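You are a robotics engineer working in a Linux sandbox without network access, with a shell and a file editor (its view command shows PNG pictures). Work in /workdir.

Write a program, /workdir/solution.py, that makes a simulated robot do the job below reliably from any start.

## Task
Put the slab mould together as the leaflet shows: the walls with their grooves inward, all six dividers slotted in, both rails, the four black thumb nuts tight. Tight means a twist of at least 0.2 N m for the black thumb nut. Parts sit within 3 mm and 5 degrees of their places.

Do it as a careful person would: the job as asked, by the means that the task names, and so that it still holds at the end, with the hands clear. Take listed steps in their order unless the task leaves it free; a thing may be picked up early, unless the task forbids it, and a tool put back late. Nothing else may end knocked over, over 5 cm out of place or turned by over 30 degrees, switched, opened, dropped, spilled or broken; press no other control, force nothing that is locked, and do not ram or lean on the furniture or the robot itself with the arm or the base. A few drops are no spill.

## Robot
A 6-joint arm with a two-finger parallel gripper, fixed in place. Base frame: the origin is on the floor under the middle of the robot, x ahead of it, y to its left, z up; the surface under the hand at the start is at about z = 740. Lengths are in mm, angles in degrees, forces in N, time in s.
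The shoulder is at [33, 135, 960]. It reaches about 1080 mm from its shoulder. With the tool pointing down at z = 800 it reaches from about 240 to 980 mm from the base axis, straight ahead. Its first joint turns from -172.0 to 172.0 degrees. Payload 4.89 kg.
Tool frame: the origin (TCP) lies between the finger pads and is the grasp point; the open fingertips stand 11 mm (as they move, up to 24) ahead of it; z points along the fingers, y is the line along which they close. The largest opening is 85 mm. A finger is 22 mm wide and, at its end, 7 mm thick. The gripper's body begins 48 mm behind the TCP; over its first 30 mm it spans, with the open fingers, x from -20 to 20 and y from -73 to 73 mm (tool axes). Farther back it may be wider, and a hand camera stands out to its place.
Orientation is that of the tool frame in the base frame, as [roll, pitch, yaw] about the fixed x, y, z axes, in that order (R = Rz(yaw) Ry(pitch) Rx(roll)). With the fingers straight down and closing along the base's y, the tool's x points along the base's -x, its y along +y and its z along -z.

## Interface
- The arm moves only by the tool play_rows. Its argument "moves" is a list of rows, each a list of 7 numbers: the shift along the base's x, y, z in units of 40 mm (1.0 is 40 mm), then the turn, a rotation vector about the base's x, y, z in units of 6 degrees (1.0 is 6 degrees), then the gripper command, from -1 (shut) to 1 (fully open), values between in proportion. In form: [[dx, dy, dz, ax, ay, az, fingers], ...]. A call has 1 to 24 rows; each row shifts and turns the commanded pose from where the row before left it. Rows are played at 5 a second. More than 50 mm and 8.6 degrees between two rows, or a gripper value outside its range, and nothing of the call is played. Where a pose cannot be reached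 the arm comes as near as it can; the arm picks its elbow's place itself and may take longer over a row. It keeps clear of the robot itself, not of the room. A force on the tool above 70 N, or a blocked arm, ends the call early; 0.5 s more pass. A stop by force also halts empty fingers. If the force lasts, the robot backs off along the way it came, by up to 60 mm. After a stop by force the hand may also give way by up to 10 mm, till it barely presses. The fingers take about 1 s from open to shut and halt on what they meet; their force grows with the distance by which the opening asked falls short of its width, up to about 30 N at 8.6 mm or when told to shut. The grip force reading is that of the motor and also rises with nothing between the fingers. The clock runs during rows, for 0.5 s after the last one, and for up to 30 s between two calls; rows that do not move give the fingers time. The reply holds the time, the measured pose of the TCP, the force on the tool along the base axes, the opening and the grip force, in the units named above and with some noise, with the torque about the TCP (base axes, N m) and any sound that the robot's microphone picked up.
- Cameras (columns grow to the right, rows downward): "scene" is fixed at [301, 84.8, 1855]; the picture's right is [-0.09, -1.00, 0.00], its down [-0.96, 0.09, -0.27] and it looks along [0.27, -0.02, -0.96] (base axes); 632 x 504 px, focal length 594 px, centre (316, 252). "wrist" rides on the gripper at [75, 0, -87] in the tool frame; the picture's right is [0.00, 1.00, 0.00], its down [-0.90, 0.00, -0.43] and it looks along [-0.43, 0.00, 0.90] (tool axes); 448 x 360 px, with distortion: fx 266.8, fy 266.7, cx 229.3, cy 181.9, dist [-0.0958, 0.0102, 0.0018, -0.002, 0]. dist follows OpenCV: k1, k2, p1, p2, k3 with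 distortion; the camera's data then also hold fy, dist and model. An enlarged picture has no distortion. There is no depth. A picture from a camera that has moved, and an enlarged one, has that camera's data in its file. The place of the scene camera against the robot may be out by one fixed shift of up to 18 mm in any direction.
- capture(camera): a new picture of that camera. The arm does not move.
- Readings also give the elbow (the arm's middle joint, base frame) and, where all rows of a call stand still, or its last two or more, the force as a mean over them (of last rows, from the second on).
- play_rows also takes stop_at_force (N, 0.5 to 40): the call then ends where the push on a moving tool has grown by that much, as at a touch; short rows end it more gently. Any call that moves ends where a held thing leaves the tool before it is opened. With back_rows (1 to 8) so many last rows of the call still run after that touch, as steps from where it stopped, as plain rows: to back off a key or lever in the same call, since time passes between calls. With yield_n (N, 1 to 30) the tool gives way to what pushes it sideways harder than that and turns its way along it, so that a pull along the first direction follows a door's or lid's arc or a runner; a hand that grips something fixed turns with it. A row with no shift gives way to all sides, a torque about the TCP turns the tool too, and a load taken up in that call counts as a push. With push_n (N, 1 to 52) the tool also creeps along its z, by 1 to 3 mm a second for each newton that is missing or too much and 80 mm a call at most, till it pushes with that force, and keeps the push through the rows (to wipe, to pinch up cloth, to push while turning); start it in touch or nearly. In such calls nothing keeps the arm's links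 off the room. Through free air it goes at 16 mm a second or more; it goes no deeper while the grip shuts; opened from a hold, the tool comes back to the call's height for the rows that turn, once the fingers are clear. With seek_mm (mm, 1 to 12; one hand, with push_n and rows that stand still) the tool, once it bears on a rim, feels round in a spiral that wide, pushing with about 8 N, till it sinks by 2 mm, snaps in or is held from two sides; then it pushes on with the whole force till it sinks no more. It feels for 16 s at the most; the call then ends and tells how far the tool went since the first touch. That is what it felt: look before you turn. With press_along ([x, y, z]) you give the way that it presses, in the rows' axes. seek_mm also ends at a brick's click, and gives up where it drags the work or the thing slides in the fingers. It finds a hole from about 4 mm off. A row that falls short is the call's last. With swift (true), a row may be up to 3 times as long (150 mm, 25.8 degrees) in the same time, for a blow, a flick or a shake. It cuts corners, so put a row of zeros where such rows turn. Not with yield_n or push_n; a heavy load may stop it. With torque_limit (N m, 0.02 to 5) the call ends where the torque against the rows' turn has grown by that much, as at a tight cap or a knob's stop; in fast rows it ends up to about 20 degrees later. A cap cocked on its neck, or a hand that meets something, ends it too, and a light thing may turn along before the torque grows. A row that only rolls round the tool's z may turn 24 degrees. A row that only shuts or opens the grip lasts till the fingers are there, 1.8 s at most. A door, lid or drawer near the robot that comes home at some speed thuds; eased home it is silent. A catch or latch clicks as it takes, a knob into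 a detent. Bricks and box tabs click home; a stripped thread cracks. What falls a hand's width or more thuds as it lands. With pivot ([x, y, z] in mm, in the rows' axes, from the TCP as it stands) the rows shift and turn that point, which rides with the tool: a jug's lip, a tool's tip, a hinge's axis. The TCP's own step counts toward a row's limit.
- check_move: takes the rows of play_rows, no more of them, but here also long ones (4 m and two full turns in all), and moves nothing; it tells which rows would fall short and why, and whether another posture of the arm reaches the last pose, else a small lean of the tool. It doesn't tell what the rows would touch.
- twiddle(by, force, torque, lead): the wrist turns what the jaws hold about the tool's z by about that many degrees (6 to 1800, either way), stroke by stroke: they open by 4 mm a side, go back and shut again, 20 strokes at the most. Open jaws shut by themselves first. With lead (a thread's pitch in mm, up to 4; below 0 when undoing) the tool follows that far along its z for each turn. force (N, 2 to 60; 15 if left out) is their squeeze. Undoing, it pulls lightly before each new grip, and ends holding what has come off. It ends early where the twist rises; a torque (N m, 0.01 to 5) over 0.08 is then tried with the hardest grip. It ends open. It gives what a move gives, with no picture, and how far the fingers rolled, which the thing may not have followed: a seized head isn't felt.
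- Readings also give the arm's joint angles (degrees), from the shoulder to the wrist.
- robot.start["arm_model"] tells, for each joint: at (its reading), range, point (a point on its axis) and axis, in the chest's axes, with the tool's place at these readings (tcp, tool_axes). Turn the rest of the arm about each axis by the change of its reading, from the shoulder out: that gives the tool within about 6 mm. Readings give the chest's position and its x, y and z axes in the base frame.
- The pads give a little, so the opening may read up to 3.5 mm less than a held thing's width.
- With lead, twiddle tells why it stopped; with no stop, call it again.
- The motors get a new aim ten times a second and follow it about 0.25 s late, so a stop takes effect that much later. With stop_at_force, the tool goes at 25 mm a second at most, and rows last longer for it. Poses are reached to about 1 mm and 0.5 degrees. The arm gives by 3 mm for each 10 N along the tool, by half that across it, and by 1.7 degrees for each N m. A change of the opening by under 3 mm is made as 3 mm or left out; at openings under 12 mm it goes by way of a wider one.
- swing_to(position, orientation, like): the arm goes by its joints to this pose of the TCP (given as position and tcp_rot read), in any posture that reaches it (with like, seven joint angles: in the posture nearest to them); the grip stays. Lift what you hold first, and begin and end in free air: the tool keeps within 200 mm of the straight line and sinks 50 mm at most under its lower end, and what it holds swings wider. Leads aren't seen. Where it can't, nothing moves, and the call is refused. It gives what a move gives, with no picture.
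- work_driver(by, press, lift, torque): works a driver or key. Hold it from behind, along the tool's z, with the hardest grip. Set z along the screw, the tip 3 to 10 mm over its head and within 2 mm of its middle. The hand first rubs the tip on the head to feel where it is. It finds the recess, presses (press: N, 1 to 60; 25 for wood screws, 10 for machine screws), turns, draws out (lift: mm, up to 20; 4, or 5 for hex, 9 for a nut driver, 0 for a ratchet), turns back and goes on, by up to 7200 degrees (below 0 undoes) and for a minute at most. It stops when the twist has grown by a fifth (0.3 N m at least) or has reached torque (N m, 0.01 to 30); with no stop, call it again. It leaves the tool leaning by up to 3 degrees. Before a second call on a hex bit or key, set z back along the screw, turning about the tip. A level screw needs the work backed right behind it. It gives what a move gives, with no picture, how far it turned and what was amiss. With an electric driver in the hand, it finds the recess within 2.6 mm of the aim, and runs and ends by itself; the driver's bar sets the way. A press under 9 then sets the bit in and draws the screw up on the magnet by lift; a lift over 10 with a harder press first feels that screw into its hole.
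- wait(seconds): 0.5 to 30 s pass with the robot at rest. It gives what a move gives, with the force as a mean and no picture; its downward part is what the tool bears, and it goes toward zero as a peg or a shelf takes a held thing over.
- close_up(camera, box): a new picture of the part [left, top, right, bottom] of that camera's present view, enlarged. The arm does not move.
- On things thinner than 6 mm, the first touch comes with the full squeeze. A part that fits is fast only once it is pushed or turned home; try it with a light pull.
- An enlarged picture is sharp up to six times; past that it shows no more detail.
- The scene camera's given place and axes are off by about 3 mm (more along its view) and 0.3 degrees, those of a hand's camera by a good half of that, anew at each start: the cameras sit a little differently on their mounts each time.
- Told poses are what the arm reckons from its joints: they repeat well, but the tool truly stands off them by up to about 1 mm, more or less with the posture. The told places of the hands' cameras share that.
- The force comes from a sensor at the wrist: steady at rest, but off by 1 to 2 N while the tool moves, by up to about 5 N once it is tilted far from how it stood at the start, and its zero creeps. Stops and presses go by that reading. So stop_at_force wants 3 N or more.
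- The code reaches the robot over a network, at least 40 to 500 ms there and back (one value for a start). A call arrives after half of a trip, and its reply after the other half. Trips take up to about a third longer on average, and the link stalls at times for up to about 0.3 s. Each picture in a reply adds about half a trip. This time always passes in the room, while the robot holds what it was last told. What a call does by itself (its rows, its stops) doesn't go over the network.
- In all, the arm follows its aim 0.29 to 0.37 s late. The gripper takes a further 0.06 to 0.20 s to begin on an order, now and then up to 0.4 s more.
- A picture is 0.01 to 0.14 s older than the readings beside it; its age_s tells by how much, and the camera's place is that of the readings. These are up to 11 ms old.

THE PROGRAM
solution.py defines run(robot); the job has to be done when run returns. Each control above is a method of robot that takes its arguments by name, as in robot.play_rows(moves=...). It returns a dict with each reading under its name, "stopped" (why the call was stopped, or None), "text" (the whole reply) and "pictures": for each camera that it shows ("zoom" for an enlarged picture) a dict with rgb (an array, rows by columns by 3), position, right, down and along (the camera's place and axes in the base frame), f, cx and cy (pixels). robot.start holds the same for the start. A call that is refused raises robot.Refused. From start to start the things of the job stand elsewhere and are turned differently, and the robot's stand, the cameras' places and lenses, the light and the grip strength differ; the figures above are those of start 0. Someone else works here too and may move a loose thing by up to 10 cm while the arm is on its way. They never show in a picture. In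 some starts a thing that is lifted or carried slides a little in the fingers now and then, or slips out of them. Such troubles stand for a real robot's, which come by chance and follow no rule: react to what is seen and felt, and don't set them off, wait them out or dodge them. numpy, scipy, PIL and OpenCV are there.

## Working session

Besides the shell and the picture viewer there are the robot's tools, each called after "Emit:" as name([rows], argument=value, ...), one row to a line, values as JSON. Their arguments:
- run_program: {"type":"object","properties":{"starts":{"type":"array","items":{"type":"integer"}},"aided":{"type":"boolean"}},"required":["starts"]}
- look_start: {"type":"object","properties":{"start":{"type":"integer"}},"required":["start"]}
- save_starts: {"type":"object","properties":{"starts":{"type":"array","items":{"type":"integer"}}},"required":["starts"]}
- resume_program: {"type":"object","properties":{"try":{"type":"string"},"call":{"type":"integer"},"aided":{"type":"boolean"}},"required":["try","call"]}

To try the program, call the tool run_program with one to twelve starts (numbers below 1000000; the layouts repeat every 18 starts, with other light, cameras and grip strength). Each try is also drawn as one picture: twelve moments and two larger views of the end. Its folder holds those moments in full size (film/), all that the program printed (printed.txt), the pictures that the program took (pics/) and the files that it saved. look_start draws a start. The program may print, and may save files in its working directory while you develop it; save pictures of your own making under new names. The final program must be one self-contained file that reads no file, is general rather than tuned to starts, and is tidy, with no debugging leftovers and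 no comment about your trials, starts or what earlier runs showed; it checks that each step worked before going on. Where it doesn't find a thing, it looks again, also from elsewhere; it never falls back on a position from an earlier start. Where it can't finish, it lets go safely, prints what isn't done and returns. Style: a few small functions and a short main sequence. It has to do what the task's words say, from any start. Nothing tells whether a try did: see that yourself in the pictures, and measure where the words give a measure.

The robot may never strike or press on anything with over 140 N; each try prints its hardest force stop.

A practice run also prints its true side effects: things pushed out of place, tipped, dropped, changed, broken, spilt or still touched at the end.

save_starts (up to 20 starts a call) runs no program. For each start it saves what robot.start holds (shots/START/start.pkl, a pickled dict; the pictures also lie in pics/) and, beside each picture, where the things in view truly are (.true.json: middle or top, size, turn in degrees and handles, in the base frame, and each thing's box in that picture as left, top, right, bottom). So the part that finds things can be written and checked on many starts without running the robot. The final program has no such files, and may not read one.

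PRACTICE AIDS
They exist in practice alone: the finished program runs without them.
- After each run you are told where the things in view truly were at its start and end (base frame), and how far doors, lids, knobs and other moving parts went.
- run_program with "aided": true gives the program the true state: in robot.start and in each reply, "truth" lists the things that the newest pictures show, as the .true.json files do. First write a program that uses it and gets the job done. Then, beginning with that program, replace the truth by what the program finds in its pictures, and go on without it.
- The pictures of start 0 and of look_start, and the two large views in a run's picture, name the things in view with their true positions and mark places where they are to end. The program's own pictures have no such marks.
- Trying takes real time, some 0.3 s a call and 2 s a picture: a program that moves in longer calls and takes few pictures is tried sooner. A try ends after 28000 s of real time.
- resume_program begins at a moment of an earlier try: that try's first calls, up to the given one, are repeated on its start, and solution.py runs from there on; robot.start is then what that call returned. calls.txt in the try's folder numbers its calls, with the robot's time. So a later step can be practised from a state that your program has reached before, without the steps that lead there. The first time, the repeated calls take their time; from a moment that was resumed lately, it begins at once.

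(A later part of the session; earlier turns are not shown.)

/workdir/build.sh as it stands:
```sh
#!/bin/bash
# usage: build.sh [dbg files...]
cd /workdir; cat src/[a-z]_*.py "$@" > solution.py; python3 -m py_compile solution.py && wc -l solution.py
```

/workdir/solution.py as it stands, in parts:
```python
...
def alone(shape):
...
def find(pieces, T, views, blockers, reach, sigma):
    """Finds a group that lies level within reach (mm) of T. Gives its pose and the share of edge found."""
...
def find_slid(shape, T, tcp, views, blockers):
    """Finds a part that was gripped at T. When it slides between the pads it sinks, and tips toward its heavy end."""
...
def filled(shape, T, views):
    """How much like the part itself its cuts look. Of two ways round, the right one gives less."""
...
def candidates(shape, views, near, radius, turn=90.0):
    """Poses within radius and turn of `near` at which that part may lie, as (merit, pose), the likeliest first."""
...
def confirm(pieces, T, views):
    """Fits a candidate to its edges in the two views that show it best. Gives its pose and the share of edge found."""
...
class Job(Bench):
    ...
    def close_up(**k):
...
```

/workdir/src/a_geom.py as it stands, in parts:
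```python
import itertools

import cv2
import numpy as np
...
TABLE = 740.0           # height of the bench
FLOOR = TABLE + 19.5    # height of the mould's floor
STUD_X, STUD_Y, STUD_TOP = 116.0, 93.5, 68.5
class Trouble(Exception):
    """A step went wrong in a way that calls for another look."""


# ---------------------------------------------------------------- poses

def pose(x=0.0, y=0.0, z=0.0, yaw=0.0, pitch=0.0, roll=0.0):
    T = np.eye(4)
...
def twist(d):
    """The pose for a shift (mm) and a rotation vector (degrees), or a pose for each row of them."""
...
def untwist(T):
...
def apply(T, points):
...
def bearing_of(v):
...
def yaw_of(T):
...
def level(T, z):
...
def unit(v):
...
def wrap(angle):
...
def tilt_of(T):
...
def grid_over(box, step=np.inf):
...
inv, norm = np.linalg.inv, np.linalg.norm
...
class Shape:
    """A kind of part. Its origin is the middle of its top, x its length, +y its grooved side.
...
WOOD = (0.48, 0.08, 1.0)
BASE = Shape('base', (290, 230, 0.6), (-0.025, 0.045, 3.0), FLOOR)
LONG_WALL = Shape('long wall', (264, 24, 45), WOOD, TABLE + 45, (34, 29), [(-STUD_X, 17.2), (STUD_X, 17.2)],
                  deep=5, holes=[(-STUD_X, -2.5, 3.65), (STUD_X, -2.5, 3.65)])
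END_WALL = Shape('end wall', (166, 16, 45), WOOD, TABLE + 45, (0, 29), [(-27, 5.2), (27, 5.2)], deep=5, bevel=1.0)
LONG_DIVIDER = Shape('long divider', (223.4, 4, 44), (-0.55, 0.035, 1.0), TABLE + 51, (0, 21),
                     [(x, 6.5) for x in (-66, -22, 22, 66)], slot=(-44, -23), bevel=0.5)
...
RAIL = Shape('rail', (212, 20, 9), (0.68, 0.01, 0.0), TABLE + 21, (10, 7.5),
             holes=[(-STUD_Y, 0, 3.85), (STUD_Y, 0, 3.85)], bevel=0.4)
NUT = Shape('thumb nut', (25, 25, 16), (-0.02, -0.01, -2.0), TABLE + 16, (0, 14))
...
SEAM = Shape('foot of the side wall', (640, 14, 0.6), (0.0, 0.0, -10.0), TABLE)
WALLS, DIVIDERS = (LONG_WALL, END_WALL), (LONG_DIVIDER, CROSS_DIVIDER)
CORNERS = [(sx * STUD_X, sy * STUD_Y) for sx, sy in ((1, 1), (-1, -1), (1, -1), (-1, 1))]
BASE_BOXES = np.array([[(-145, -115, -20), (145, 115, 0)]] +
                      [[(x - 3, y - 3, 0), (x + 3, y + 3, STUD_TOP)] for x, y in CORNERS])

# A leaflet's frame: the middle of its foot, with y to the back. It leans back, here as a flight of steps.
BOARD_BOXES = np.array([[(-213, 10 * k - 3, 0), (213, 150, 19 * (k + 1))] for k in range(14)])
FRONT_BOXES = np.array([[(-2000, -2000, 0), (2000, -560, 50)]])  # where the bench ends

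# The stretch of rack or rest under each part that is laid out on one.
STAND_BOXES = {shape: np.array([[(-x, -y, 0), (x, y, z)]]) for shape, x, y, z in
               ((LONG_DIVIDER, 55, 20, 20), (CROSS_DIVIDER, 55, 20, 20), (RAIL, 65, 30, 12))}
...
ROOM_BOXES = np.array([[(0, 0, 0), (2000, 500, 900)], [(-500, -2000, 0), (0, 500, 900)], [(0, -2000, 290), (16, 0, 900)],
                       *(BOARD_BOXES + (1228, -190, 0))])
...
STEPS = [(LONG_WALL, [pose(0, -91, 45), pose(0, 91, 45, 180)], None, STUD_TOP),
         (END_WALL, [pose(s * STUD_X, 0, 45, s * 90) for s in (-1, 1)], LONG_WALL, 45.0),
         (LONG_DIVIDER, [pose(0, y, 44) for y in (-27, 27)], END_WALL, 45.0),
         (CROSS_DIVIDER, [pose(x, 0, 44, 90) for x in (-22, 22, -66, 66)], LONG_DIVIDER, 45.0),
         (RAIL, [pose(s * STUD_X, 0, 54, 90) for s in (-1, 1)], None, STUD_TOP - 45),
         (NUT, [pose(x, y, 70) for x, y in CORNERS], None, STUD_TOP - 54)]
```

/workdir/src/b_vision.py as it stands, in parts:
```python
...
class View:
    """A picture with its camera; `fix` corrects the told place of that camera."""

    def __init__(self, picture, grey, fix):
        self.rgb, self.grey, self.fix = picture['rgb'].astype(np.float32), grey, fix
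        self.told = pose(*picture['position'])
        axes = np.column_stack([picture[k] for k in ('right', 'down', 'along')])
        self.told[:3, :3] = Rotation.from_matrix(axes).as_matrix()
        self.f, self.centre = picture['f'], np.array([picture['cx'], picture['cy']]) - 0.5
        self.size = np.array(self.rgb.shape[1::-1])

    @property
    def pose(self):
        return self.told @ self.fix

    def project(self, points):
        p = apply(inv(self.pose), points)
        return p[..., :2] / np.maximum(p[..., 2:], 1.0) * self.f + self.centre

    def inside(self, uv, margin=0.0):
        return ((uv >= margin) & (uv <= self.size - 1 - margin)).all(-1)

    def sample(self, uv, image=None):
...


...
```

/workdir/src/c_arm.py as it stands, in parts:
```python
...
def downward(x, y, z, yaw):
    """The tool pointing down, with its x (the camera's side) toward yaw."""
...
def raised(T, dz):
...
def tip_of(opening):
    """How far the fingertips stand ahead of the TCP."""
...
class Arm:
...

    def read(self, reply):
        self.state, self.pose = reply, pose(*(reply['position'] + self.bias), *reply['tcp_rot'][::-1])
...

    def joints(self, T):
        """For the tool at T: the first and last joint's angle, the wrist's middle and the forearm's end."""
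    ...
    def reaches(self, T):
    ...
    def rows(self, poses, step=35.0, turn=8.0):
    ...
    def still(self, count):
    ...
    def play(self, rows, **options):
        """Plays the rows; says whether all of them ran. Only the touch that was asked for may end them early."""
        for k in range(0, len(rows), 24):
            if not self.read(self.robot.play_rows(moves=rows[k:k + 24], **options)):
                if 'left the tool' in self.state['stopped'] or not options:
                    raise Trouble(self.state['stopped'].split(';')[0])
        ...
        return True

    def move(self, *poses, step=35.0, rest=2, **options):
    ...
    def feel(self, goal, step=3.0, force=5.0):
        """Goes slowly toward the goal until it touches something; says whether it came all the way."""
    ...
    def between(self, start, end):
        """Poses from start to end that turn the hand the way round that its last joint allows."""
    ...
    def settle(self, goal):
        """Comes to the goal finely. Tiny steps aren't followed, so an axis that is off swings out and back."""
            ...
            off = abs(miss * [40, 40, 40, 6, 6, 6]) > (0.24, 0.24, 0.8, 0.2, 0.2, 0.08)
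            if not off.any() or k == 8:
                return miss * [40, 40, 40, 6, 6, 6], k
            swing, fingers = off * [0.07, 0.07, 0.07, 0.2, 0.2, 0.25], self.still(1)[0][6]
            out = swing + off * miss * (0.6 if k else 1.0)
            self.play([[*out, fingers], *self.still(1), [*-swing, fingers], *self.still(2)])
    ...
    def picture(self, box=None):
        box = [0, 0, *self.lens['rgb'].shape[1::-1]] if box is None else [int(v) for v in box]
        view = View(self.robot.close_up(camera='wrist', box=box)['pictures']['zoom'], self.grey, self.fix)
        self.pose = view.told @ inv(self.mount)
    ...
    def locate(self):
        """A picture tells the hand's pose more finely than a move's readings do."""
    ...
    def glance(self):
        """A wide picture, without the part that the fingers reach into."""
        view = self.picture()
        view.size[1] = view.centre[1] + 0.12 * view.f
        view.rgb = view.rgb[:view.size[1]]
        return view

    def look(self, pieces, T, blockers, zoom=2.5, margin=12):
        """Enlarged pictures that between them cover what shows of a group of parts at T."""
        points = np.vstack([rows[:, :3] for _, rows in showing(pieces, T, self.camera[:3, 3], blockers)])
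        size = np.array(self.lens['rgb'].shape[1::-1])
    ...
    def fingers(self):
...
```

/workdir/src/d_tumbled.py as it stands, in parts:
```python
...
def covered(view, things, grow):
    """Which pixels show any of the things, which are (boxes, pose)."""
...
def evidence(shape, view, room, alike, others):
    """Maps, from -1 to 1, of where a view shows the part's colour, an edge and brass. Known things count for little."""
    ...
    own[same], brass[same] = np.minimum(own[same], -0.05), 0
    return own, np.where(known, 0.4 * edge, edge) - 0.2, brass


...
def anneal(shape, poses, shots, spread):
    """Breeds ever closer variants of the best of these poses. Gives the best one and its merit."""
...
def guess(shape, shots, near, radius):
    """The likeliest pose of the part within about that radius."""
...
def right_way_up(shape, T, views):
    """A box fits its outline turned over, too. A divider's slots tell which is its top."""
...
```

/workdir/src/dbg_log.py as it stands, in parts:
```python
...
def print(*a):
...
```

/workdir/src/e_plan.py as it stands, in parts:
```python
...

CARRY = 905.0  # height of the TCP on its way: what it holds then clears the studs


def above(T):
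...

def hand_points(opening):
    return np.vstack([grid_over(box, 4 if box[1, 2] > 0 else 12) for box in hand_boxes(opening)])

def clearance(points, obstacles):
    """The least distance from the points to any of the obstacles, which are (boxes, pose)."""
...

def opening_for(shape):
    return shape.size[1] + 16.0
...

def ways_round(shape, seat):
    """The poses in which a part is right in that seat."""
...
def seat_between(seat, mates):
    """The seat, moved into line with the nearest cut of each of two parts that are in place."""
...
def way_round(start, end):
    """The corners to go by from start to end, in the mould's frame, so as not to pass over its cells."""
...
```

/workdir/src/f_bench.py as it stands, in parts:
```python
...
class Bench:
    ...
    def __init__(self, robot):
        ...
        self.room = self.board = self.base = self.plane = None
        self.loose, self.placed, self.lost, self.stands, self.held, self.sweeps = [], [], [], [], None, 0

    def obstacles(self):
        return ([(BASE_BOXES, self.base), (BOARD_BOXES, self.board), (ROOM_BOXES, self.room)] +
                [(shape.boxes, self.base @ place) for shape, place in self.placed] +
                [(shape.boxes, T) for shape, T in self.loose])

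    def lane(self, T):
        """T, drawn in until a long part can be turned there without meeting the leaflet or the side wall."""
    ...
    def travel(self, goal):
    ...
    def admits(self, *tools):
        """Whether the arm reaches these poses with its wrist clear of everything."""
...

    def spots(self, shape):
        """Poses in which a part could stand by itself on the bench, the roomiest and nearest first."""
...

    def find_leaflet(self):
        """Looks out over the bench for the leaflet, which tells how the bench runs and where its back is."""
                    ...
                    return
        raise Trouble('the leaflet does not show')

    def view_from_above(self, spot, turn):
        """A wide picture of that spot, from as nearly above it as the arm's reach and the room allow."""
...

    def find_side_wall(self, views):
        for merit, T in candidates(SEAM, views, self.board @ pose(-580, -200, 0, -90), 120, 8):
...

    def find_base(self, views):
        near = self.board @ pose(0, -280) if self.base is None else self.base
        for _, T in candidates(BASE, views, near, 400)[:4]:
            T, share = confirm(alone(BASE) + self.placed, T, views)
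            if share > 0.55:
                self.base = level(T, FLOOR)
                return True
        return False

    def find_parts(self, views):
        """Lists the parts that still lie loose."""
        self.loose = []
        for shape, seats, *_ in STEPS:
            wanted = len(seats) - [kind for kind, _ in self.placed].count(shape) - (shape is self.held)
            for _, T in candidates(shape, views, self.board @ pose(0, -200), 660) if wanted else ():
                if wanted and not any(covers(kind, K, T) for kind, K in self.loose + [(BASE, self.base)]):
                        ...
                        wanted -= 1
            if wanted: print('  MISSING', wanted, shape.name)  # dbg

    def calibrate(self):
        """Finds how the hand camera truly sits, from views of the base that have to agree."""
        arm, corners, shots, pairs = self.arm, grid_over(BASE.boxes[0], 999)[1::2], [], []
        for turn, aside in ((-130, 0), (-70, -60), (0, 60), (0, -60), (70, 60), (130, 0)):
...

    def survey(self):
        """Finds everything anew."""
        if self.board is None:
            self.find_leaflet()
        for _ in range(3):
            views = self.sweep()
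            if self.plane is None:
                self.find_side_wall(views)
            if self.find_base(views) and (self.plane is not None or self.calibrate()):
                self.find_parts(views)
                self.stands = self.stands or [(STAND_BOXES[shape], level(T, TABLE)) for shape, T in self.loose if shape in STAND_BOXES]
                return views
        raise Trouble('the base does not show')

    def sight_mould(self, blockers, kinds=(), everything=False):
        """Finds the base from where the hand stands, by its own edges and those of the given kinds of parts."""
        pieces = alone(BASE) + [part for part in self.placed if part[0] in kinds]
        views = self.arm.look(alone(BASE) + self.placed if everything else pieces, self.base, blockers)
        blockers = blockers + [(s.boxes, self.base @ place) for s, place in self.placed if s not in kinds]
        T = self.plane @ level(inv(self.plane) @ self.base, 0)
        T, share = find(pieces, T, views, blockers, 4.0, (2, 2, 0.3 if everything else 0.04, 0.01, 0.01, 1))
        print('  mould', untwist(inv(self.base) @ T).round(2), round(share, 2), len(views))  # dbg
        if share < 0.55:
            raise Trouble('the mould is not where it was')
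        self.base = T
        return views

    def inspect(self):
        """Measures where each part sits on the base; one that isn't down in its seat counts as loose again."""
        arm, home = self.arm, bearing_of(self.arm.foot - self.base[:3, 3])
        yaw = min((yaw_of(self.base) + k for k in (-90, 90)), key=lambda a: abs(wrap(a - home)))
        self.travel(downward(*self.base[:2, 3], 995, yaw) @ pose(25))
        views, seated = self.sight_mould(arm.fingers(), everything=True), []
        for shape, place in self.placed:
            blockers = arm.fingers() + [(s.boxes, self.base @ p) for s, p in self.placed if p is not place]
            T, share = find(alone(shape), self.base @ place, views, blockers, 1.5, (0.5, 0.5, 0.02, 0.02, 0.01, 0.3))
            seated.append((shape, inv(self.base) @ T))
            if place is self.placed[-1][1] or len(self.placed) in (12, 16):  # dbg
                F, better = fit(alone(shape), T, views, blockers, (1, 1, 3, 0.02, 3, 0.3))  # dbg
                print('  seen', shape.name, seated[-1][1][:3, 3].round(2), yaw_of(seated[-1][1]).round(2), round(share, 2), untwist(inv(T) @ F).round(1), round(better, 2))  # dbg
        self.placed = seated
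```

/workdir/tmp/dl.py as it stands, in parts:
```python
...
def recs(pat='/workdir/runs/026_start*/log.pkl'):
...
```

```bash
cd /workdir
python3 - <<'EOF'
p='/workdir/src/d_tumbled.py'; s=open(p).read()
s=s.replace('''    return own, np.where(known, 0.4 * edge, edge) - 0.2, brass
''','''    maps = np.stack([own, np.where(known, 0.4 * edge, edge) - 0.2, brass])
    maps[:, view.horizon:] = 0
    return maps
''')
open(p,'w').write(s)
p='/workdir/src/b_vision.py'; s=open(p).read()
s=s.replace('''    def project(self, points):''','''    @property
    def horizon(self):
        """The first row that the fingers can reach into."""
        return max(int(self.centre[1] + 0.12 * self.f), 0)

    def project(self, points):''')
open(p,'w').write(s)

p='/workdir/src/c_arm.py'; s=open(p).read()
s=s.replace('''        view.size[1] = view.centre[1] + 0.12 * view.f
        view.rgb = view.rgb[:view.size[1]]
''','''        view.size[1], view.rgb = view.horizon, view.rgb[:view.horizon]
''')
open(p,'w').write(s)

p='/workdir/src/a_geom.py'; s=open(p).read()
s=s.replace('''# The stretch of rack''','''TABLE_BOXES = np.array([[(-2000, -2000, -50), (2000, 2000, 0)]])

# The stretch of rack''')
s=s.replace('''# A leaflet's frame''','''CELL_BOXES = np.array([[(-STUD_X, -STUD_Y, 0), (STUD_X, STUD_Y, 45)]])

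# A leaflet's frame''').replace("CORNERS])\n\nCELL","CORNERS])\nCELL").replace("bench ends\n\nTABLE_B","bench ends\nTABLE_B")
s=s.replace('''WALLS, DIVIDERS =''','''RIM = Shape('long wall in its place', LONG_WALL.size, WOOD, FLOOR + 45)
WALLS, DIVIDERS =''')
open(p,'w').write(s)

p='/workdir/src/e_plan.py'; s=open(p).read()
a=s.index('def opening_for'); b=s.index('def ways_round')
s=s[:a]+'''class Grip(NamedTuple):
    """A way to take a part: the tool's pose in the part's frame before the jaws close and after, and the width held."""
    cost: float
    before: np.ndarray
    after: np.ndarray
    width: float
    handy: bool = False

    @property
    def opening(self):
        return self.width + (10.0 if self.width > 40 else 16.0)


def tool_on(width, depth, side, along, pitch, roll):
    """The tool's pose over the middle of a face of that width, with the fingertips reaching that deep."""
    deep = depth - 11 * abs(np.sin(np.radians(pitch))) - width / 2 * abs(np.sin(np.radians(roll)))
    return pose(yaw=side) @ pose(along, 0, -deep / 2, 0, pitch, roll) @ downward(0, 0, tip_of(width) - deep / 2, 0)


def grips_of(shape):
    """The ways to grip an upright part. With a handy one it can be seated without a new grip."""
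    (best, depth), width = shape.hold, shape.size[1]
    if shape is NUT:
        ways = itertools.product(range(0, 360, 15), [0], range(-36, 37, 6), [0])
    elif shape in WALLS:
        alongs = best + np.arange(-100, 101, 20)
        ways = itertools.product((0, 180), alongs[abs(alongs) < 0.3 * shape.size[0]], range(-36, 37, 6), range(-12, 13, 4))
    else:
        ways = itertools.product((0, 180), [best], range(-24, 25, 4), (-3, 0, 3))
    for side, along, pitch, roll in ways:
        handy = abs(pitch) <= (0 if shape is NUT else 12 if shape in WALLS else 24) and abs(along - best) <= 20
        yield Grip(abs(along - best) / 15 + abs(pitch) / 5 + abs(roll) / 3, tool_on(width, depth, side, along, pitch, roll),
                   tool_on(width, depth, side, along, pitch, 0), width, handy)


def grabs_of(shape, T):
    """The ways to get hold of a box at T by any pair of its long faces."""
    alongs = np.arange(-4, 5) * shape.size[0] / 10
    for quarter in range(4):
        width, height = np.roll(shape.size[1:], quarter)
        face = pose(z=-shape.size[2] / 2, roll=90 * quarter) @ pose(z=height / 2)
        depths, rolls = ([min(height, 9)], [0]) if quarter % 2 else ({shape.hold[1], min(shape.hold[1], 11)}, range(-24, 25, 12))
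        ways = itertools.product(depths, (0, 180), alongs, range(-24, 25, 12), rolls) if (T @ face)[2, 2] > 0.2 else ()
        for depth, side, along, pitch, roll in ways:
            before, after = (face @ tool_on(width, depth, side, along, pitch, turn) for turn in (roll, 0))
            cost = (180 - tilt_of(T @ before)) / 10 + abs(along) / 20 + (abs(pitch) + abs(roll) - depth) / 6
            yield Grip(cost + 4 * (quarter > 0 and along != 0) + 5 * (quarter == 2), before, after, width)


def pinches_of(T):
    """The ways to get hold of a nut at T by its rim, the hand leaning as far toward the nut's top as there is room for."""
    head = apply(T, (0, 0, -5.5))
    for yaw, lean, (aside, deep) in itertools.product(range(0, 360, 10), range(-LEAN, LEAN + 1, 14), ((0, 7), (0, 4), (4, 4), (8, 3))):
        tool = pose(*head, yaw, lean) @ downward(-aside * np.sign(lean), 0, tip_of(NUT.size[1]) - deep, 0)
        grip = inv(T) @ tool
        if abs(grip[2, 1]) < 0.15:
            yield Grip((180 - tilt_of(grip)) / 3 + (aside - deep) / 4 + 10 * abs(grip[2, 1]), grip, grip, NUT.size[1])


def lie_for(shape, grip):
    """How nearly upright the hand can put down a part that it holds so: the part's turn against the level."""
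    axis = grip[1, :3] if shape is NUT else np.array([1, 0, 0])
    angles = [90] if shape in WALLS + DIVIDERS and abs(grip[1, 2]) > 0.7 else range(0, 181, 2)
    lies = [twist(np.r_[0, 0, 0, sign * angle * axis]) for angle in angles for sign in (1, -1)]
    return max(lies, key=lambda lie: min(tilt_of(lie @ inv(grip)), 179 - LEAN))


'''+s[b:]
s=s.replace('''it holds then clears the studs
''','''it holds then clears the studs
LEAN = 42      # how far the hand can lean with its fingertips on the bench
''')
open(p,'w').write(s)
p='/workdir/src/a_geom.py'; s=open(p).read()
s=s.replace("import itertools\n","import itertools\nfrom typing import NamedTuple\n")
open(p,'w').write(s)
EOF
cat > tmp/fc.py <<'EOF'
exec(open('/workdir/tmp/dl.py').read())
for r in recs():
    if r['id'].endswith('.0'): print(r['id'],apply(inv(r['board']),r['foot']).round(),r['foot'].round(), apply(inv(r['board']),r['base'][:3,3]).round(), apply(inv(r['room']),r['base'][:3,3]).round())
# sanity of the pinch geometry
T=pose(500,0,TABLE,0,0,180)
for g in sorted(pinches_of(T),key=lambda g:g.cost)[:400]:
    tool=T@g.before; low=apply(tool,[(x,0,tip_of(25)) for x in(-11,11)])[:,2].min()-TABLE
    if low>0.5: print(round(g.cost,1),round(tilt_of(tool)),round(low,1),apply(inv(tool),apply(T,(0,0,-5.5))), round(tilt_of(lie_for(NUT,inv(g.after))))); break
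EOF
python3 tmp/fc.py
```

```text
120.0 [ -57. -839.  220.] [ 60.   0. 960.] [  32. -280.   20.] [ 627. -470.   20.]
121.0 [ -19. -783.  220.] [ 60.   0. 960.] [ -18. -253.   20.] [ 608. -442.   20.]
122.0 [-189. -795.  220.] [ 60.   0. 960.] [  -6. -260.   20.] [ 617. -450.   20.]
123.0 [-264. -803.  220.] [ 60.  -0. 960.] [ -60. -359.   20.] [ 573. -550.   20.]
124.0 [-223. -851.  220.] [ 60.  -0. 960.] [  40. -289.   19.] [ 620. -480.   19.]
125.0 [ 170. -838.  220.] [ 60.   0. 960.] [  69. -176.   19.] [ 599. -366.   19.]
126.0 [ 133. -839.  220.] [ 60.   0. 960.] [  74. -275.   20.] [ 596. -467.   20.]
127.0 [  -9. -795.  220.] [ 60.   0. 960.] [  28. -253.   20.] [ 626. -443.   20.]
128.0 [-233. -783.  220.] [ 60.   0. 960.] [   3. -406.   19.] [ 575. -596.   19.]
129.0 [ 246. -852.  220.] [ 60.  -0. 960.] [  84. -407.   20.] [ 654. -600.   20.]
130.0 [-188. -733.  220.] [ 60.   0. 960.] [   6. -202.   19.] [ 621. -392.   19.]
131.0 [-123. -779.  220.] [ 60.  -0. 960.] [  16. -187.   19.] [ 602. -377.   19.]
47.2 138 1.3 [-8.   0.  20.8] 96
```

```bash
cd /workdir && python3 - <<'EOF'
p='/workdir/src/f_bench.py'; s=open(p).read()
s=s.replace('''        return ([(BASE_BOXES, self.base), (BOARD_BOXES, self.board), (ROOM_BOXES, self.room)] +
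                [(shape.boxes, self.base @ place) for shape, place in self.placed] +
                [(shape.boxes, T) for shape, T in self.loose])
''','''        return ([(BASE_BOXES, self.base), (BOARD_BOXES, self.board), (ROOM_BOXES, self.room)] + self.stands +
                [(shape.hull, T) for shape, T in self.parts()])
''')
s=s.replace('''    def obstacles(self):''','''    def parts(self):
        return self.loose + [(shape, self.base @ place) for shape, place in self.placed]

    def obstacles(self):''')
a=s.index('    def spots(self'); b=s.index('    def find_leaflet')
s=s[:a]+'''    def room_for(self, tool, opening, *more):
        """How much room there is round the hand just short of that pose."""
        obstacles = [(TABLE_BOXES, pose(z=TABLE)), *self.obstacles(), *more]
        return clearance(apply(tool @ pose(z=-2.5), hand_points(opening)), obstacles)

    def spots(self, shape):
        """Poses on the bench where a part could stand by itself, the roomiest and nearest first."""
        half, taken, found = shape.size[0] / 2, self.obstacles() + [(FRONT_BOXES, self.board)], []
        footprint = grid_over([(-half, -20, 5), (half, 20, 5)], 25)
        for x, y, turn in itertools.product(range(-400, 401, 50), range(-480, -150, 40), (90, 0)):
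            spot = apply(self.board, (x, y, 0))
            T = pose(*spot, bearing_of(spot - self.arm.foot) + turn)
            room = min(clearance(apply(T, footprint), taken), 70)
            cost = norm(spot - self.arm.pose[:3, 3]) / 20 + abs(norm((spot - self.arm.foot)[:2]) - 500) / 20 - room - turn / 10
            found += [(cost, T), (cost, T @ pose(yaw=180))] if room > 15 else []
        return [T for _, T in sorted(found, key=lambda one: one[0])]

'''+s[b:]
a=s.index('    def view_from_above'); b=s.index('    def find_side_wall')
s=s[:a]+'''    def hover(self, spot):
        """Takes the hand as nearly above that pose as its reach and the room allow; says whether it could."""
        back = bearing_of(apply(self.board, (50, -470, 0)) - spot[:3, 3])
        for lean, turn in itertools.product(range(0, 51, 5), (0, 25, -25)):
            T = pose(*spot[:2, 3], TABLE, back, lean) @ downward(0, 0, 280, yaw_of(spot) + turn - back)
            if self.arm.reaches(T) and np.allclose(self.lane(T), T):
                self.travel(T)
                return True
        return False

    def circle(self, T, radius):
        """Takes the hand to four places round T, looking inward; yields at each."""
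        places = [level(T, TABLE) @ pose(yaw=turn) @ pose(radius) for turn in (0, 90, 180, 270)]
        places.sort(key=lambda place: wrap(yaw_of(place) - bearing_of(self.arm.foot - T[:3, 3])))
        return filter(self.hover, places)

    def sweep(self):
        """Wide pictures of the whole workplace, out along its back and home along its front; each time from new places."""
        shift, self.sweeps = (0, 40, -30)[self.sweeps % 3], self.sweeps + 1
        xs = np.arange(-460, 500, 135) + shift
        stops = [pose(x, -80 + shift) for x in xs] + [pose(x, -370 - shift, 0, 180) for x in xs[::-1]]
        return [self.arm.glance() for stop in stops if self.hover(self.board @ stop)]

'''+s[b:]
a=s.index('    def find_base'); b=s.index('    def find_parts')
s=s[:a]+'''    def find_base(self, views):
        """Finds the base by its floor, or by a long wall once that is covered."""
        near = self.board @ pose(0, -280) if self.base is None else self.base
        guesses = [T for _, T in candidates(BASE, views, near, 400)[:4]]
        if len(self.placed) > 1:
            guesses += [T @ pose(0, y, -45) for _, T in candidates(RIM, views, near, 300)[:3] for y in (-91, 91)]
        for T in guesses:
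            T = min((T, T @ pose(yaw=180)), key=lambda way: abs(wrap(yaw_of(way) - yaw_of(near))))
            T, share = confirm(alone(BASE) + self.placed, T, views)
            if share > 0.55:
                self.base = level(T, FLOOR)
                return True
        return False

'''+s[b:]
a=s.index('        self.loose = []\n        for shape, seats'); b=s.index('            for _, T in candidates(shape, views, self.board')
s=s[:a]+'''        for shape, seats, *_ in STEPS:
            wanted = len(seats)
'''+s[b:]
s=s.replace('"""Lists the parts that still lie loose."""','"""Lists the parts as they are laid out, and the stands that they lie on."""')
s=s.replace("self.board @ pose(0, -200), 660) if wanted else ():","self.board @ pose(0, -200), 660):")
s=s.replace('''shape.name)  # dbg

    def calibrate''','''shape.name)  # dbg
        self.stands = [(STAND_BOXES[shape], level(T, TABLE)) for shape, T in self.loose if shape in STAND_BOXES]

    def calibrate''')
s=s.replace("grid_over(BASE.boxes[0], 999)","grid_over(BASE.hull[0])")
a=s.index('    def survey(self'); b=s.index('    def sight_mould')
s=s[:a]+'''    def survey(self):
        self.find_leaflet()
        for _ in range(3):
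            views = self.sweep()
            self.find_side_wall(views)
            if self.find_base(views) and self.calibrate():
                return self.find_parts(views)
        raise Stuck('the base does not show')

    def hunt(self, shape, near):
        """Finds a lost part, however it lies: first round about where it was last, then all over the bench."""
        arm, turn = self.arm, pose(yaw=yaw_of(self.board) - yaw_of(near))
        others = [(kind.hull, T) for kind, T in self.parts() if kind.colour != shape.colour]
        for attempt in range(4):
            alike = [(kind.hull, T) for kind, T in self.parts() if kind.colour == shape.colour]
            alike += [(BOARD_BOXES, self.board), (ROOM_BOXES[3:], self.room)]
            alike += [stand for stand in self.stands if shape is RAIL and stand[0] is not STAND_BOXES[RAIL]]
            alike += [(CELL_BOXES, self.base)] * (shape is NUT and attempt < 2)  # shade in there is as black as a nut

            def shots(views):
                return [(view, evidence(shape, view, self.room, alike, others)) for view in views]

            if attempt % 2:
                wide, middle, radius = self.sweep(), self.board @ pose(0, -200), 600
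            else:
                wide, middle, radius = [arm.glance() for _ in self.circle(level(near, TABLE) @ turn, 30)], near, 180
            for _ in range(2):
                T = guess(shape, shots(wide), middle[:3, 3], radius)
                looks = [arm.look(alone(shape), T, arm.fingers(), margin=25) for _ in self.circle(T, 100)]
                T, merit = anneal(shape, T[None], shots(sum(looks, [])), 6)
                print('  hunt', attempt, apply(T, (0, 0, -shape.size[2] / 2)).round(1), round(tilt_of(T)), round(merit / max(len(looks), 1) / shape.size[:2].prod(), 2), [len(k) for k in looks])  # dbg
                if merit > 0.6 * len(looks) * shape.size[:2].prod():
                    return right_way_up(shape, T, sum(looks, []))
                alike.append((shape.hull, T))
        raise Stuck('a %s is nowhere to be seen' % shape.name)

'''+s[b:]
s=s.replace("raise Trouble('the leaflet does not show')","raise Stuck('the leaflet does not show')")
s=s.replace('''        if share < 0.55:
            raise Trouble('the mould is not where it was')
        self.base = T
''','''        self.astray = share < 0.55
        if self.astray:
            raise Trouble('the mould is not where it was')
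        self.base = T
''')
s=s.replace('''        self.loose, self.placed, self.lost, self.stands, self.held, self.sweeps = [], [], [], [], None, 0
''','''        self.loose, self.placed, self.lost, self.stands = [], [], [], []
        self.held, self.astray, self.sweeps = None, False, 0
''')
a=s.index('    def inspect(self')
s=s[:a]+'''    def inspect(self):
        """Measures just where the parts sit that others are slotted into."""
        arm, home = self.arm, bearing_of(self.arm.foot - self.base[:3, 3])
        yaw = min((yaw_of(self.base) + k for k in (-90, 90)), key=lambda a: abs(wrap(a - home)))
        self.travel(downward(*self.base[:2, 3], 995, yaw) @ pose(25))
        views = self.sight_mould(arm.fingers(), everything=True)
        for k, (shape, place) in enumerate(self.placed):
            blockers = arm.fingers() + [(s.boxes, self.base @ p) for s, p in self.placed if p is not place]
            T, share = find(alone(shape), self.base @ place, views, blockers, 1.5, (0.5, 0.5, 0.02, 0.02, 0.01, 0.3))
            print('  seen', shape.name, (inv(self.base) @ T)[:3, 3].round(2), yaw_of(inv(self.base) @ T).round(2), round(share, 2))  # dbg
            if share > 0.55:
                self.placed[k] = shape, inv(self.base) @ T
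'''
open(p,'w').write(s)

p='/workdir/src/a_geom.py'; s=open(p).read()
s=s.replace('''    """A step went wrong in a way that calls for another look."""
''','''    """A step went wrong in a way that calls for another look."""


class Stuck(Exception):
    """The job can't go on."""
''')
open(p,'w').write(s)
p='/workdir/src/e_plan.py'; s=open(p).read()
s=s.replace("def hand_points(opening):","@cache\ndef hand_points(opening):")
s=s.replace("([min(height, 9)], [0])","([min(height, 5)], [0])")
open(p,'w').write(s)
p='/workdir/src/a_geom.py'; s=open(p).read()
s=s.replace("import itertools\n","import itertools\nfrom functools import cache\n")
open(p,'w').write(s)
p='/workdir/src/c_arm.py'; s=open(p).read()
s=s.replace('''            if not self.read(self.robot.play_rows(moves=rows[k:k + 24], **options)):
''','''            if not self.read(self.ask('play_rows', moves=rows[k:k + 24], **options)):
''')
s=s.replace('''    def read(self, reply):''','''    def ask(self, control, **arguments):
        try:
            return getattr(self.robot, control)(**arguments)
        except self.robot.Refused as refusal:
            raise Trouble(str(refusal)) from None

    def read(self, reply):''')
s=s.replace("self.robot.close_up(camera='wrist', box=box)","self.ask('close_up', camera='wrist', box=box)")
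s=s.replace('''        points = np.vstack([rows[:, :3] for _, rows in showing''','''        points = np.vstack([rows[:, :3] for _, rows in showing''')
open(p,'w').write(s)
EOF
cat > src/g_hand.py <<'EOF'


# ---------------------------------------------------------------- taking parts up and putting them down

class Handler(Bench):
    """held is the kind of part in the fingers. gripped is its pose in the tool's frame as taken, grip as last seen."""

    grip = gripped = None

    def holding(self):
        return self.held is not None and self.arm.state['grip_width'] > 2.0

    def choose(self, shape, T, grips, goals=()):
        """The handiest of those grips on the part at T that has room. A handy one has to reach one of the goals."""
        arm, best = self.arm, Grip(np.inf, None, None, 0)
        for grip in sorted(grips, key=lambda one: one.cost):
            if grip.cost >= best.cost:
                break
            tool = T @ grip.before
            if self.admits(tool, above(tool)):
                room = self.room_for(tool, grip.opening)
                handy = grip.handy and any(arm.reaches(goal @ grip.after) for goal in goals)
                cost = grip.cost + 5 * bool(goals and not handy) + max(0, 6 - room) + abs(arm.joints(tool)[1]) / 1000
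                if cost + 20 * (room < 1.5) < best.cost:
                    best = grip._replace(cost=cost + 20 * (room < 1.5), handy=handy)
                    note = round(room, 1), round(cost, 1), grip.width, handy, round(180 - tilt_of(tool)), grip.before[:3, 3].round()  # dbg
        if best.before is None:
            raise Trouble('there is no way to grip the %s' % shape.name)
        print('  grip', *note)  # dbg
        return best

    def sight_loose(self, shape, T):
        """Finds an upright part closely from where the hand stands, and for a wall which side its grooves are on."""
        arm, sigma = self.arm, (5, 5, 0.05, 0.1, 0.1, 0.01) if shape is NUT else (5, 5, 0.4, 0.1, 0.1, 3)
        blockers = arm.fingers() + [(kind.boxes, K) for kind, K in self.parts()]
        views = arm.look(alone(shape), T, blockers, margin=20)
        found, share = find(alone(shape), T, views, blockers, 8.0, sigma)
        if shape in WALLS and share > 0.5:
            print('  sides', [round(float(filled(shape, found @ pose(yaw=turn), views)), 2) for turn in (0, 180)])  # dbg
            found = min((found, found @ pose(yaw=180)), key=lambda way: filled(shape, way, views))
            found, share = find(alone(shape), found, views, blockers, 2.0, sigma)
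        print('  loose', untwist(inv(T) @ found).round(2), [round(float(share), 2)], len(views))  # dbg
        if share < 0.7:
            raise Trouble('the %s is not as it was' % shape.name)
        return found

    def sight_held(self):
        """Finds how the part sits in the fingers; says whether it has slid since the last look."""
        arm, shape, blockers = self.arm, self.held, self.arm.fingers()
        views = arm.look(alone(shape), arm.pose @ self.gripped, blockers, margin=25)
        T, share = find_slid(shape, arm.pose @ self.gripped, arm.pose[:3, 3], views, blockers)
        print('  held', untwist(inv(arm.pose @ self.gripped) @ T).round(2), round(share, 2), arm.state['grip_width'], arm.state['clock'])  # dbg
        if share < 0.5 or not self.holding():
            arm.grip(0.0)
            raise Trouble('the %s does not show in the fingers' % shape.name)
        change, self.grip = untwist(inv(arm.pose @ self.grip) @ T), inv(arm.pose) @ T
        return (abs(change[::2]) > (0.6, 3.5, 0.8)).any()

    def take(self, shape, T, grip, beyond=0.0):
        """Closes the fingers on the lost part at T; they go that far beyond the grip unless they meet what it lies on."""
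        arm, tool = self.arm, T @ grip.before
        arm.opening, start = grip.opening, tool @ pose(z=-50)
        if norm(untwist(inv(arm.pose) @ above(start)) / (100, 100, 100, 15, 15, 15)) > 1:
            self.travel(above(start))
        arm.move(above(start), start)
        if not arm.feel(tool @ pose(z=-4), step=4.0):
            raise Trouble('the fingers met something')
        if not arm.move(tool @ pose(z=beyond), step=1.0, stop_at_force=4):
            arm.move(arm.pose @ pose(z=-2.2))
        arm.locate()
        off = untwist(inv(tool) @ arm.pose)
        self.grip = self.gripped = inv(grip.after @ twist(off * [1, 0, 1, 0, 1, 0]))
        width = arm.grip(0.0)
        print('  closed', arm.state['grip_width'], arm.state['force'], arm.state['grasp_force'], off.round(2))  # dbg
        if abs(width - grip.width) > 2.5:
            arm.grip(grip.opening)
            raise Trouble('the fingers missed the %s' % shape.name)
        self.held = self.lost.pop()[0]

    def pick(self, shape, seat):
        """Lifts the nearest loose part of that kind; says whether it can be seated as it is held."""
        arm, goals, grips = self.arm, ways_round(shape, self.base @ seat), list(grips_of(shape))
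        found = sorted((norm((T - self.base)[:2, 3]), k) for k, (kind, T) in enumerate(self.loose) if kind is shape)
        self.lost.append(self.loose.pop(found[0][1]) if found else (shape, self.base))
        if not found:
            raise Trouble('a %s is missing' % shape.name)
        T = self.lost[-1][1]
        grip = self.choose(shape, T, grips, goals)
        arm.opening = grip.opening
        self.travel(above(T @ grip.before))
        T = self.sight_loose(shape, T)
        grip = self.choose(shape, T, grips, goals)
        self.take(shape, T, grip)
        arm.move(raised(arm.pose, 30), step=10.0, rest=0)
        return grip.handy

    def release(self):
        arm, self.held = self.arm, None
        arm.grip(arm.state['grip_width'] + 12)
        arm.move(arm.pose @ pose(z=-38), step=12.0, rest=0)

    def set_down(self):
        """Puts the held part on a clear spot of the bench, as nearly upright as the hand can."""
        arm, shape, height = self.arm, self.held, self.held.size[2]
        lie = lie_for(shape, self.grip) @ pose(z=height / 2)
        lie, upright = raised(lie, -apply(lie, grid_over(shape.hull[0]))[:, 2].min()), tilt_of(lie) < 1
        for tool in (spot @ lie @ inv(self.grip) for spot in self.spots(shape)):
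            if self.admits(tool, above(tool)) and self.room_for(raised(tool, 20), 60) > 8:
                break
        else:
            raise Stuck('there is no room to put the %s down' % shape.name)
        self.travel(above(tool))
        arm.move(raised(tool, 35))
        if not self.holding():
            raise Trouble('the %s has left the fingers' % shape.name)
        arm.feel(raised(tool, -15), step=2.0, force=4)
        sunk = TABLE + height - shape.hold[1] - arm.lowest
        print('  down', round(tilt_of(lie)), round(sunk, 1), (arm.pose - tool)[:3, 3].round(1), tool[:3, 3].round())  # dbg
        if not upright or sunk > 8:
            arm.move(raised(arm.pose, 1.5))
        if upright and sunk > 8:  # it is deep in the hand: let it down between the fingers
            arm.grip(max(13.0, shape.size[1] + 5))
            arm.move(raised(arm.pose, sunk - 1.5), step=5.0)
            arm.grip(0.0)
        (self.loose if upright else self.lost).append((shape, level(arm.pose @ self.grip, TABLE + height)))
        self.release()

    def topple(self):
        """A part held by its top and bottom falls over between the fingers as they open, pointing a little upward."""
        arm, shape, height = self.arm, self.held, self.held.size[2]
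        swing, gap = {LONG_WALL: (120, 22), END_WALL: (115, 22)}.get(shape, (103, 12))
        x, y, _ = apply(inv(self.board), arm.foot)
        spot = apply(self.board, (x, max(y + 335, -430), 180 - 242 * np.cos(np.radians(swing))))
        place = pose(*spot, arm.joints(downward(*spot, 0))[0])
        down, up = max(((place @ downward(0, 0, 0, side), place @ pose(pitch=swing) @ downward(0, 0, 0, side)) for side in (90, -90)),
                       key=lambda both: (both[1] @ self.grip)[2, 2])
        self.travel(down)
        arm.move(*arm.between(arm.pose, up))
        arm.grip(height + gap)
        width = arm.grip(0.0)
        print('  toppled', width)  # dbg
        if width < height - 5:
            self.grip = min((self.grip @ pose(z=-height, roll=roll) @ pose(z=height) for roll in (90, -90)), key=lambda T: T[2, 2])
            self.grip[1, 3] = 0
        arm.move(*arm.between(arm.pose, down))

    def retrieve(self, wary):
        """Finds the part that was lost last. Unless it stands upright, or if wary, puts it where it is easier to take."""
        arm, (shape, near) = self.arm, self.lost[-1]
        T = self.hunt(shape, near)
        rest = min((TABLE + shape.size[2], shape.rest, FLOOR + shape.size[2]), key=lambda z: abs(z - T[2, 3]))
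        if not wary and tilt_of(T) < (15 if shape is NUT else 3 if shape in DIVIDERS else 9) and abs(rest - T[2, 3]) < 4:
            self.loose.append((self.lost.pop()[0], level(T, rest)))
            return
        self.lost[-1] = shape, T
        self.take(shape, T, self.choose(shape, T, pinches_of(T) if shape is NUT else grabs_of(shape, T)), beyond=4.0)
        if not arm.feel(raised(arm.pose, 50), step=5.0, force=18):
            self.lost.append((shape, T))
            self.release()
            raise Trouble('the %s is caught' % shape.name)
        arm.move(raised(above(arm.pose), 45), rest=0)
        if shape in WALLS + DIVIDERS and abs(self.grip[1, 2]) > 0.7 and abs(inv(self.grip)[0, 3]) < 10:
            self.topple()
        self.set_down()

    def free_hand(self):
        """After a trouble: puts down what the hand still holds, or notes where it lost it, and draws the hand back."""
        arm = self.arm
        if self.holding():
            self.set_down()
        elif self.held:
            self.lost.append((self.held, arm.pose))
            self.held = None
        if arm.pose[2, 3] < CARRY - 30:
            arm.move(arm.pose @ pose(z=-30), step=12.0, rest=0)
        arm.move(above(arm.pose), rest=0)
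EOF
rm src/g_job.py; cat > src/h_job.py <<'EOF'


# ---------------------------------------------------------------- putting the mould together

class Job(Handler):
    def aim(self, seat, slide):
        """Holds the part just over its seat. Gives the tool's pose for the seated part."""
        arm, tool = self.arm, self.base @ seat @ inv(self.grip)
        if self.held is NUT:
            for corner in way_round(apply(inv(self.base), arm.pose[:3, 3])[:2], seat[:2, 3]):
                self.travel(above(pose(*self.base[:3, :2] @ (corner - seat[:2, 3])) @ tool))
            self.travel(above(tool))
            self.sight_held()
        else:
            inward = -unit(self.base[:3, :2] @ seat[:2, 3])
            self.travel(above(pose(*(35 * inward - 30 * tool[:3, 0])) @ tool))
            self.sight_held()
            arm.move(above(pose(*(25 * inward + 25 * tool[:3, 0])) @ tool), rest=3)
        self.sight_mould(arm.fingers() + [(self.held.boxes, arm.pose @ self.grip)], WALLS + (LONG_DIVIDER, RAIL))
        for _ in range(4):
            tool = self.base @ seat @ inv(self.grip)
            arm.move(raised(tool, max(slide + 25, arm.pose[2, 3] - tool[2, 3])), rest=0)
            arm.feel(raised(tool, slide + 7), step=5.0)
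            arm.settle(raised(tool, slide + 7))
            if not self.sight_held():
                return tool
        raise Trouble('the %s keeps sliding in the fingers' % self.held.name)

    def lower(self, tool, slide):
        """Slides the held part down toward that pose of the tool; says whether it has entered its seat."""
        arm = self.arm
        if not arm.feel(raised(arm.pose, -14), step=1.0, force=6):
            print('  rim', (arm.pose - tool)[:3, 3].round(2) - (0, 0, slide), arm.state['force'], arm.state['torque'])  # dbg
            arm.play(arm.still(5), push_n=8, seek_mm=2)
            print('  seek', (arm.pose - tool)[:3, 3].round(2) - (0, 0, slide), arm.state['force'], arm.state['stopped'])  # dbg
        if arm.pose[2, 3] - tool[2, 3] > slide - 3:
            return False
        for force in (4,) if self.held is NUT else (8, 12):
            if arm.pose[2, 3] - tool[2, 3] > 3:
                arm.feel(raised(arm.pose, tool[2, 3] - 1 - arm.pose[2, 3]), force=force)
                print('  lower', not arm.state['stopped'], untwist(arm.pose @ inv(tool))[3:].round(2), (arm.pose - tool)[:3, 3].round(2), arm.state['force'], arm.state['torque'])  # dbg
        return True

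    def screw(self, seat):
        """Turns the nut under the hand down until it is tight; says whether it is."""
        arm, self.held = self.arm, None
        start = self.base @ seat @ pose(z=5.5) @ inv(self.gripped)
        for _ in range(8):
            arm.read(arm.ask('twiddle', by=1800, lead=1.0, torque=0.35))
            print('  twiddle', untwist(inv(start) @ arm.pose).round(1), arm.state['stopped'], arm.state['fingers rolled'], arm.state['strokes'])  # dbg
            arm.opening, tight = NUT.size[1] + 12, 'torque asked for' in (arm.state['stopped'] or '')
            if tight:
                break
            arm.move(*arm.between(arm.pose, start))
        arm.move(raised(arm.pose, 30), step=12.0, rest=0)
        return tight

    def press_home(self, seat):
        """Presses on the middle of a part with shut fingers; says whether its top is as low as the seat's."""
        arm, top = self.arm, (self.base @ seat)[:3, 3]
        arm.opening = 0.0
        over = downward(*top + (0, 0, tip_of(0)), yaw_of(arm.pose))
        arm.move(raised(over, max(arm.lowest - top[2], 12)), rest=4)
        for force in (6, 15):
            touched = not arm.feel(raised(arm.pose, top[2] - 9 - arm.lowest), step=2.5, force=force)
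            down = touched and abs(arm.lowest - top[2]) < 2.0
            print('  press', touched, round(arm.lowest - top[2], 1))  # dbg
            arm.move(raised(arm.pose, 15), rest=0)
            if down:
                return True
        return False

    def fit_part(self, shape, seat, mate, slide):
        """Takes a part of that kind and puts it into the seat."""
        arm = self.arm
        if not self.pick(shape, seat):
            raise Trouble('the %s needs a better grip' % shape.name)
        seat = seat_between(seat, [part for part in self.placed if part[0] is mate])
        seat = min(ways_round(shape, seat), key=lambda way: abs(arm.joints(self.base @ way @ inv(self.grip))[1]))
        if not any(self.lower(self.aim(seat, slide), slide) for _ in range(2)):
            raise Trouble('the %s does not go in' % shape.name)
        self.lost.append((shape, self.base @ seat))
        if shape is not NUT:
            self.release()
        elif not self.screw(seat):
            raise Trouble('the nut does not get tight')
        if not self.press_home(seat):
            raise Trouble('the %s is not down in its seat' % shape.name)
        self.placed.append((self.lost.pop()[0], seat))

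    def complete(self, shape, seat, mate, slide):
        """Fills one seat, and sets right whatever goes wrong on the way."""
        for attempt in range(30):
            try:
                self.free_hand()
                if self.astray and not self.find_base(self.sweep()):
                    raise Trouble('the mould does not show')
                if self.lost:
                    self.retrieve(wary=attempt % 6 > 2)
                    continue
                if self.astray or mate and self.placed[-1][0] is mate:
                    self.inspect()
                return self.fit_part(shape, seat, mate, slide)
            except Trouble as trouble:
                print('%s: %s' % (shape.name, trouble))
        raise Stuck('the %s will not go into its place' % shape.name)

    def let_go(self):
        """Ends with nothing in the hand, and the hand well clear."""
        for action in (self.free_hand, self.free_hand, lambda: self.arm.move(raised(above(self.arm.pose), 80))):
            with suppress(Trouble, Stuck):
                action()


def run(robot):
    job = Job(robot)
    steps = [(shape, seat, mate, slide) for shape, seats, mate, slide in STEPS for seat in seats]
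    try:
        job.survey()
        for step in steps:
            print('step', step[0].name, job.arm.state['clock'])  # dbg
            job.complete(*step)
        print('The mould is together and its nuts are tight.')
    except (Trouble, Stuck) as reason:
        print('Stopped: %s. Not in place: %s.' % (reason, ', '.join(step[0].name for step in steps[len(job.placed):])))
    job.let_go()
EOF
python3 - <<'EOF'
p='/workdir/src/a_geom.py'; s=open(p).read()
s=s.replace("import itertools\n","import itertools\nfrom contextlib import suppress\n")
open(p,'w').write(s)
p='/workdir/src/c_arm.py'; s=open(p).read()
s=s.replace('''            if not off.any() or k == 8:
                return miss * [40, 40, 40, 6, 6, 6], k
''','''            if not off.any() or k == 8:
                print('  settle', (miss * [40, 40, 40, 6, 6, 6]).round(2), k)  # dbg
                return
''')
open(p,'w').write(s)
EOF
./build.sh; grep -n "opening_for\|view_from_above" solution.py; python3 -m pyflakes solution.py 2>&1 | head
```

```text
1410 solution.py
python3.13: No module named pyflakes
```

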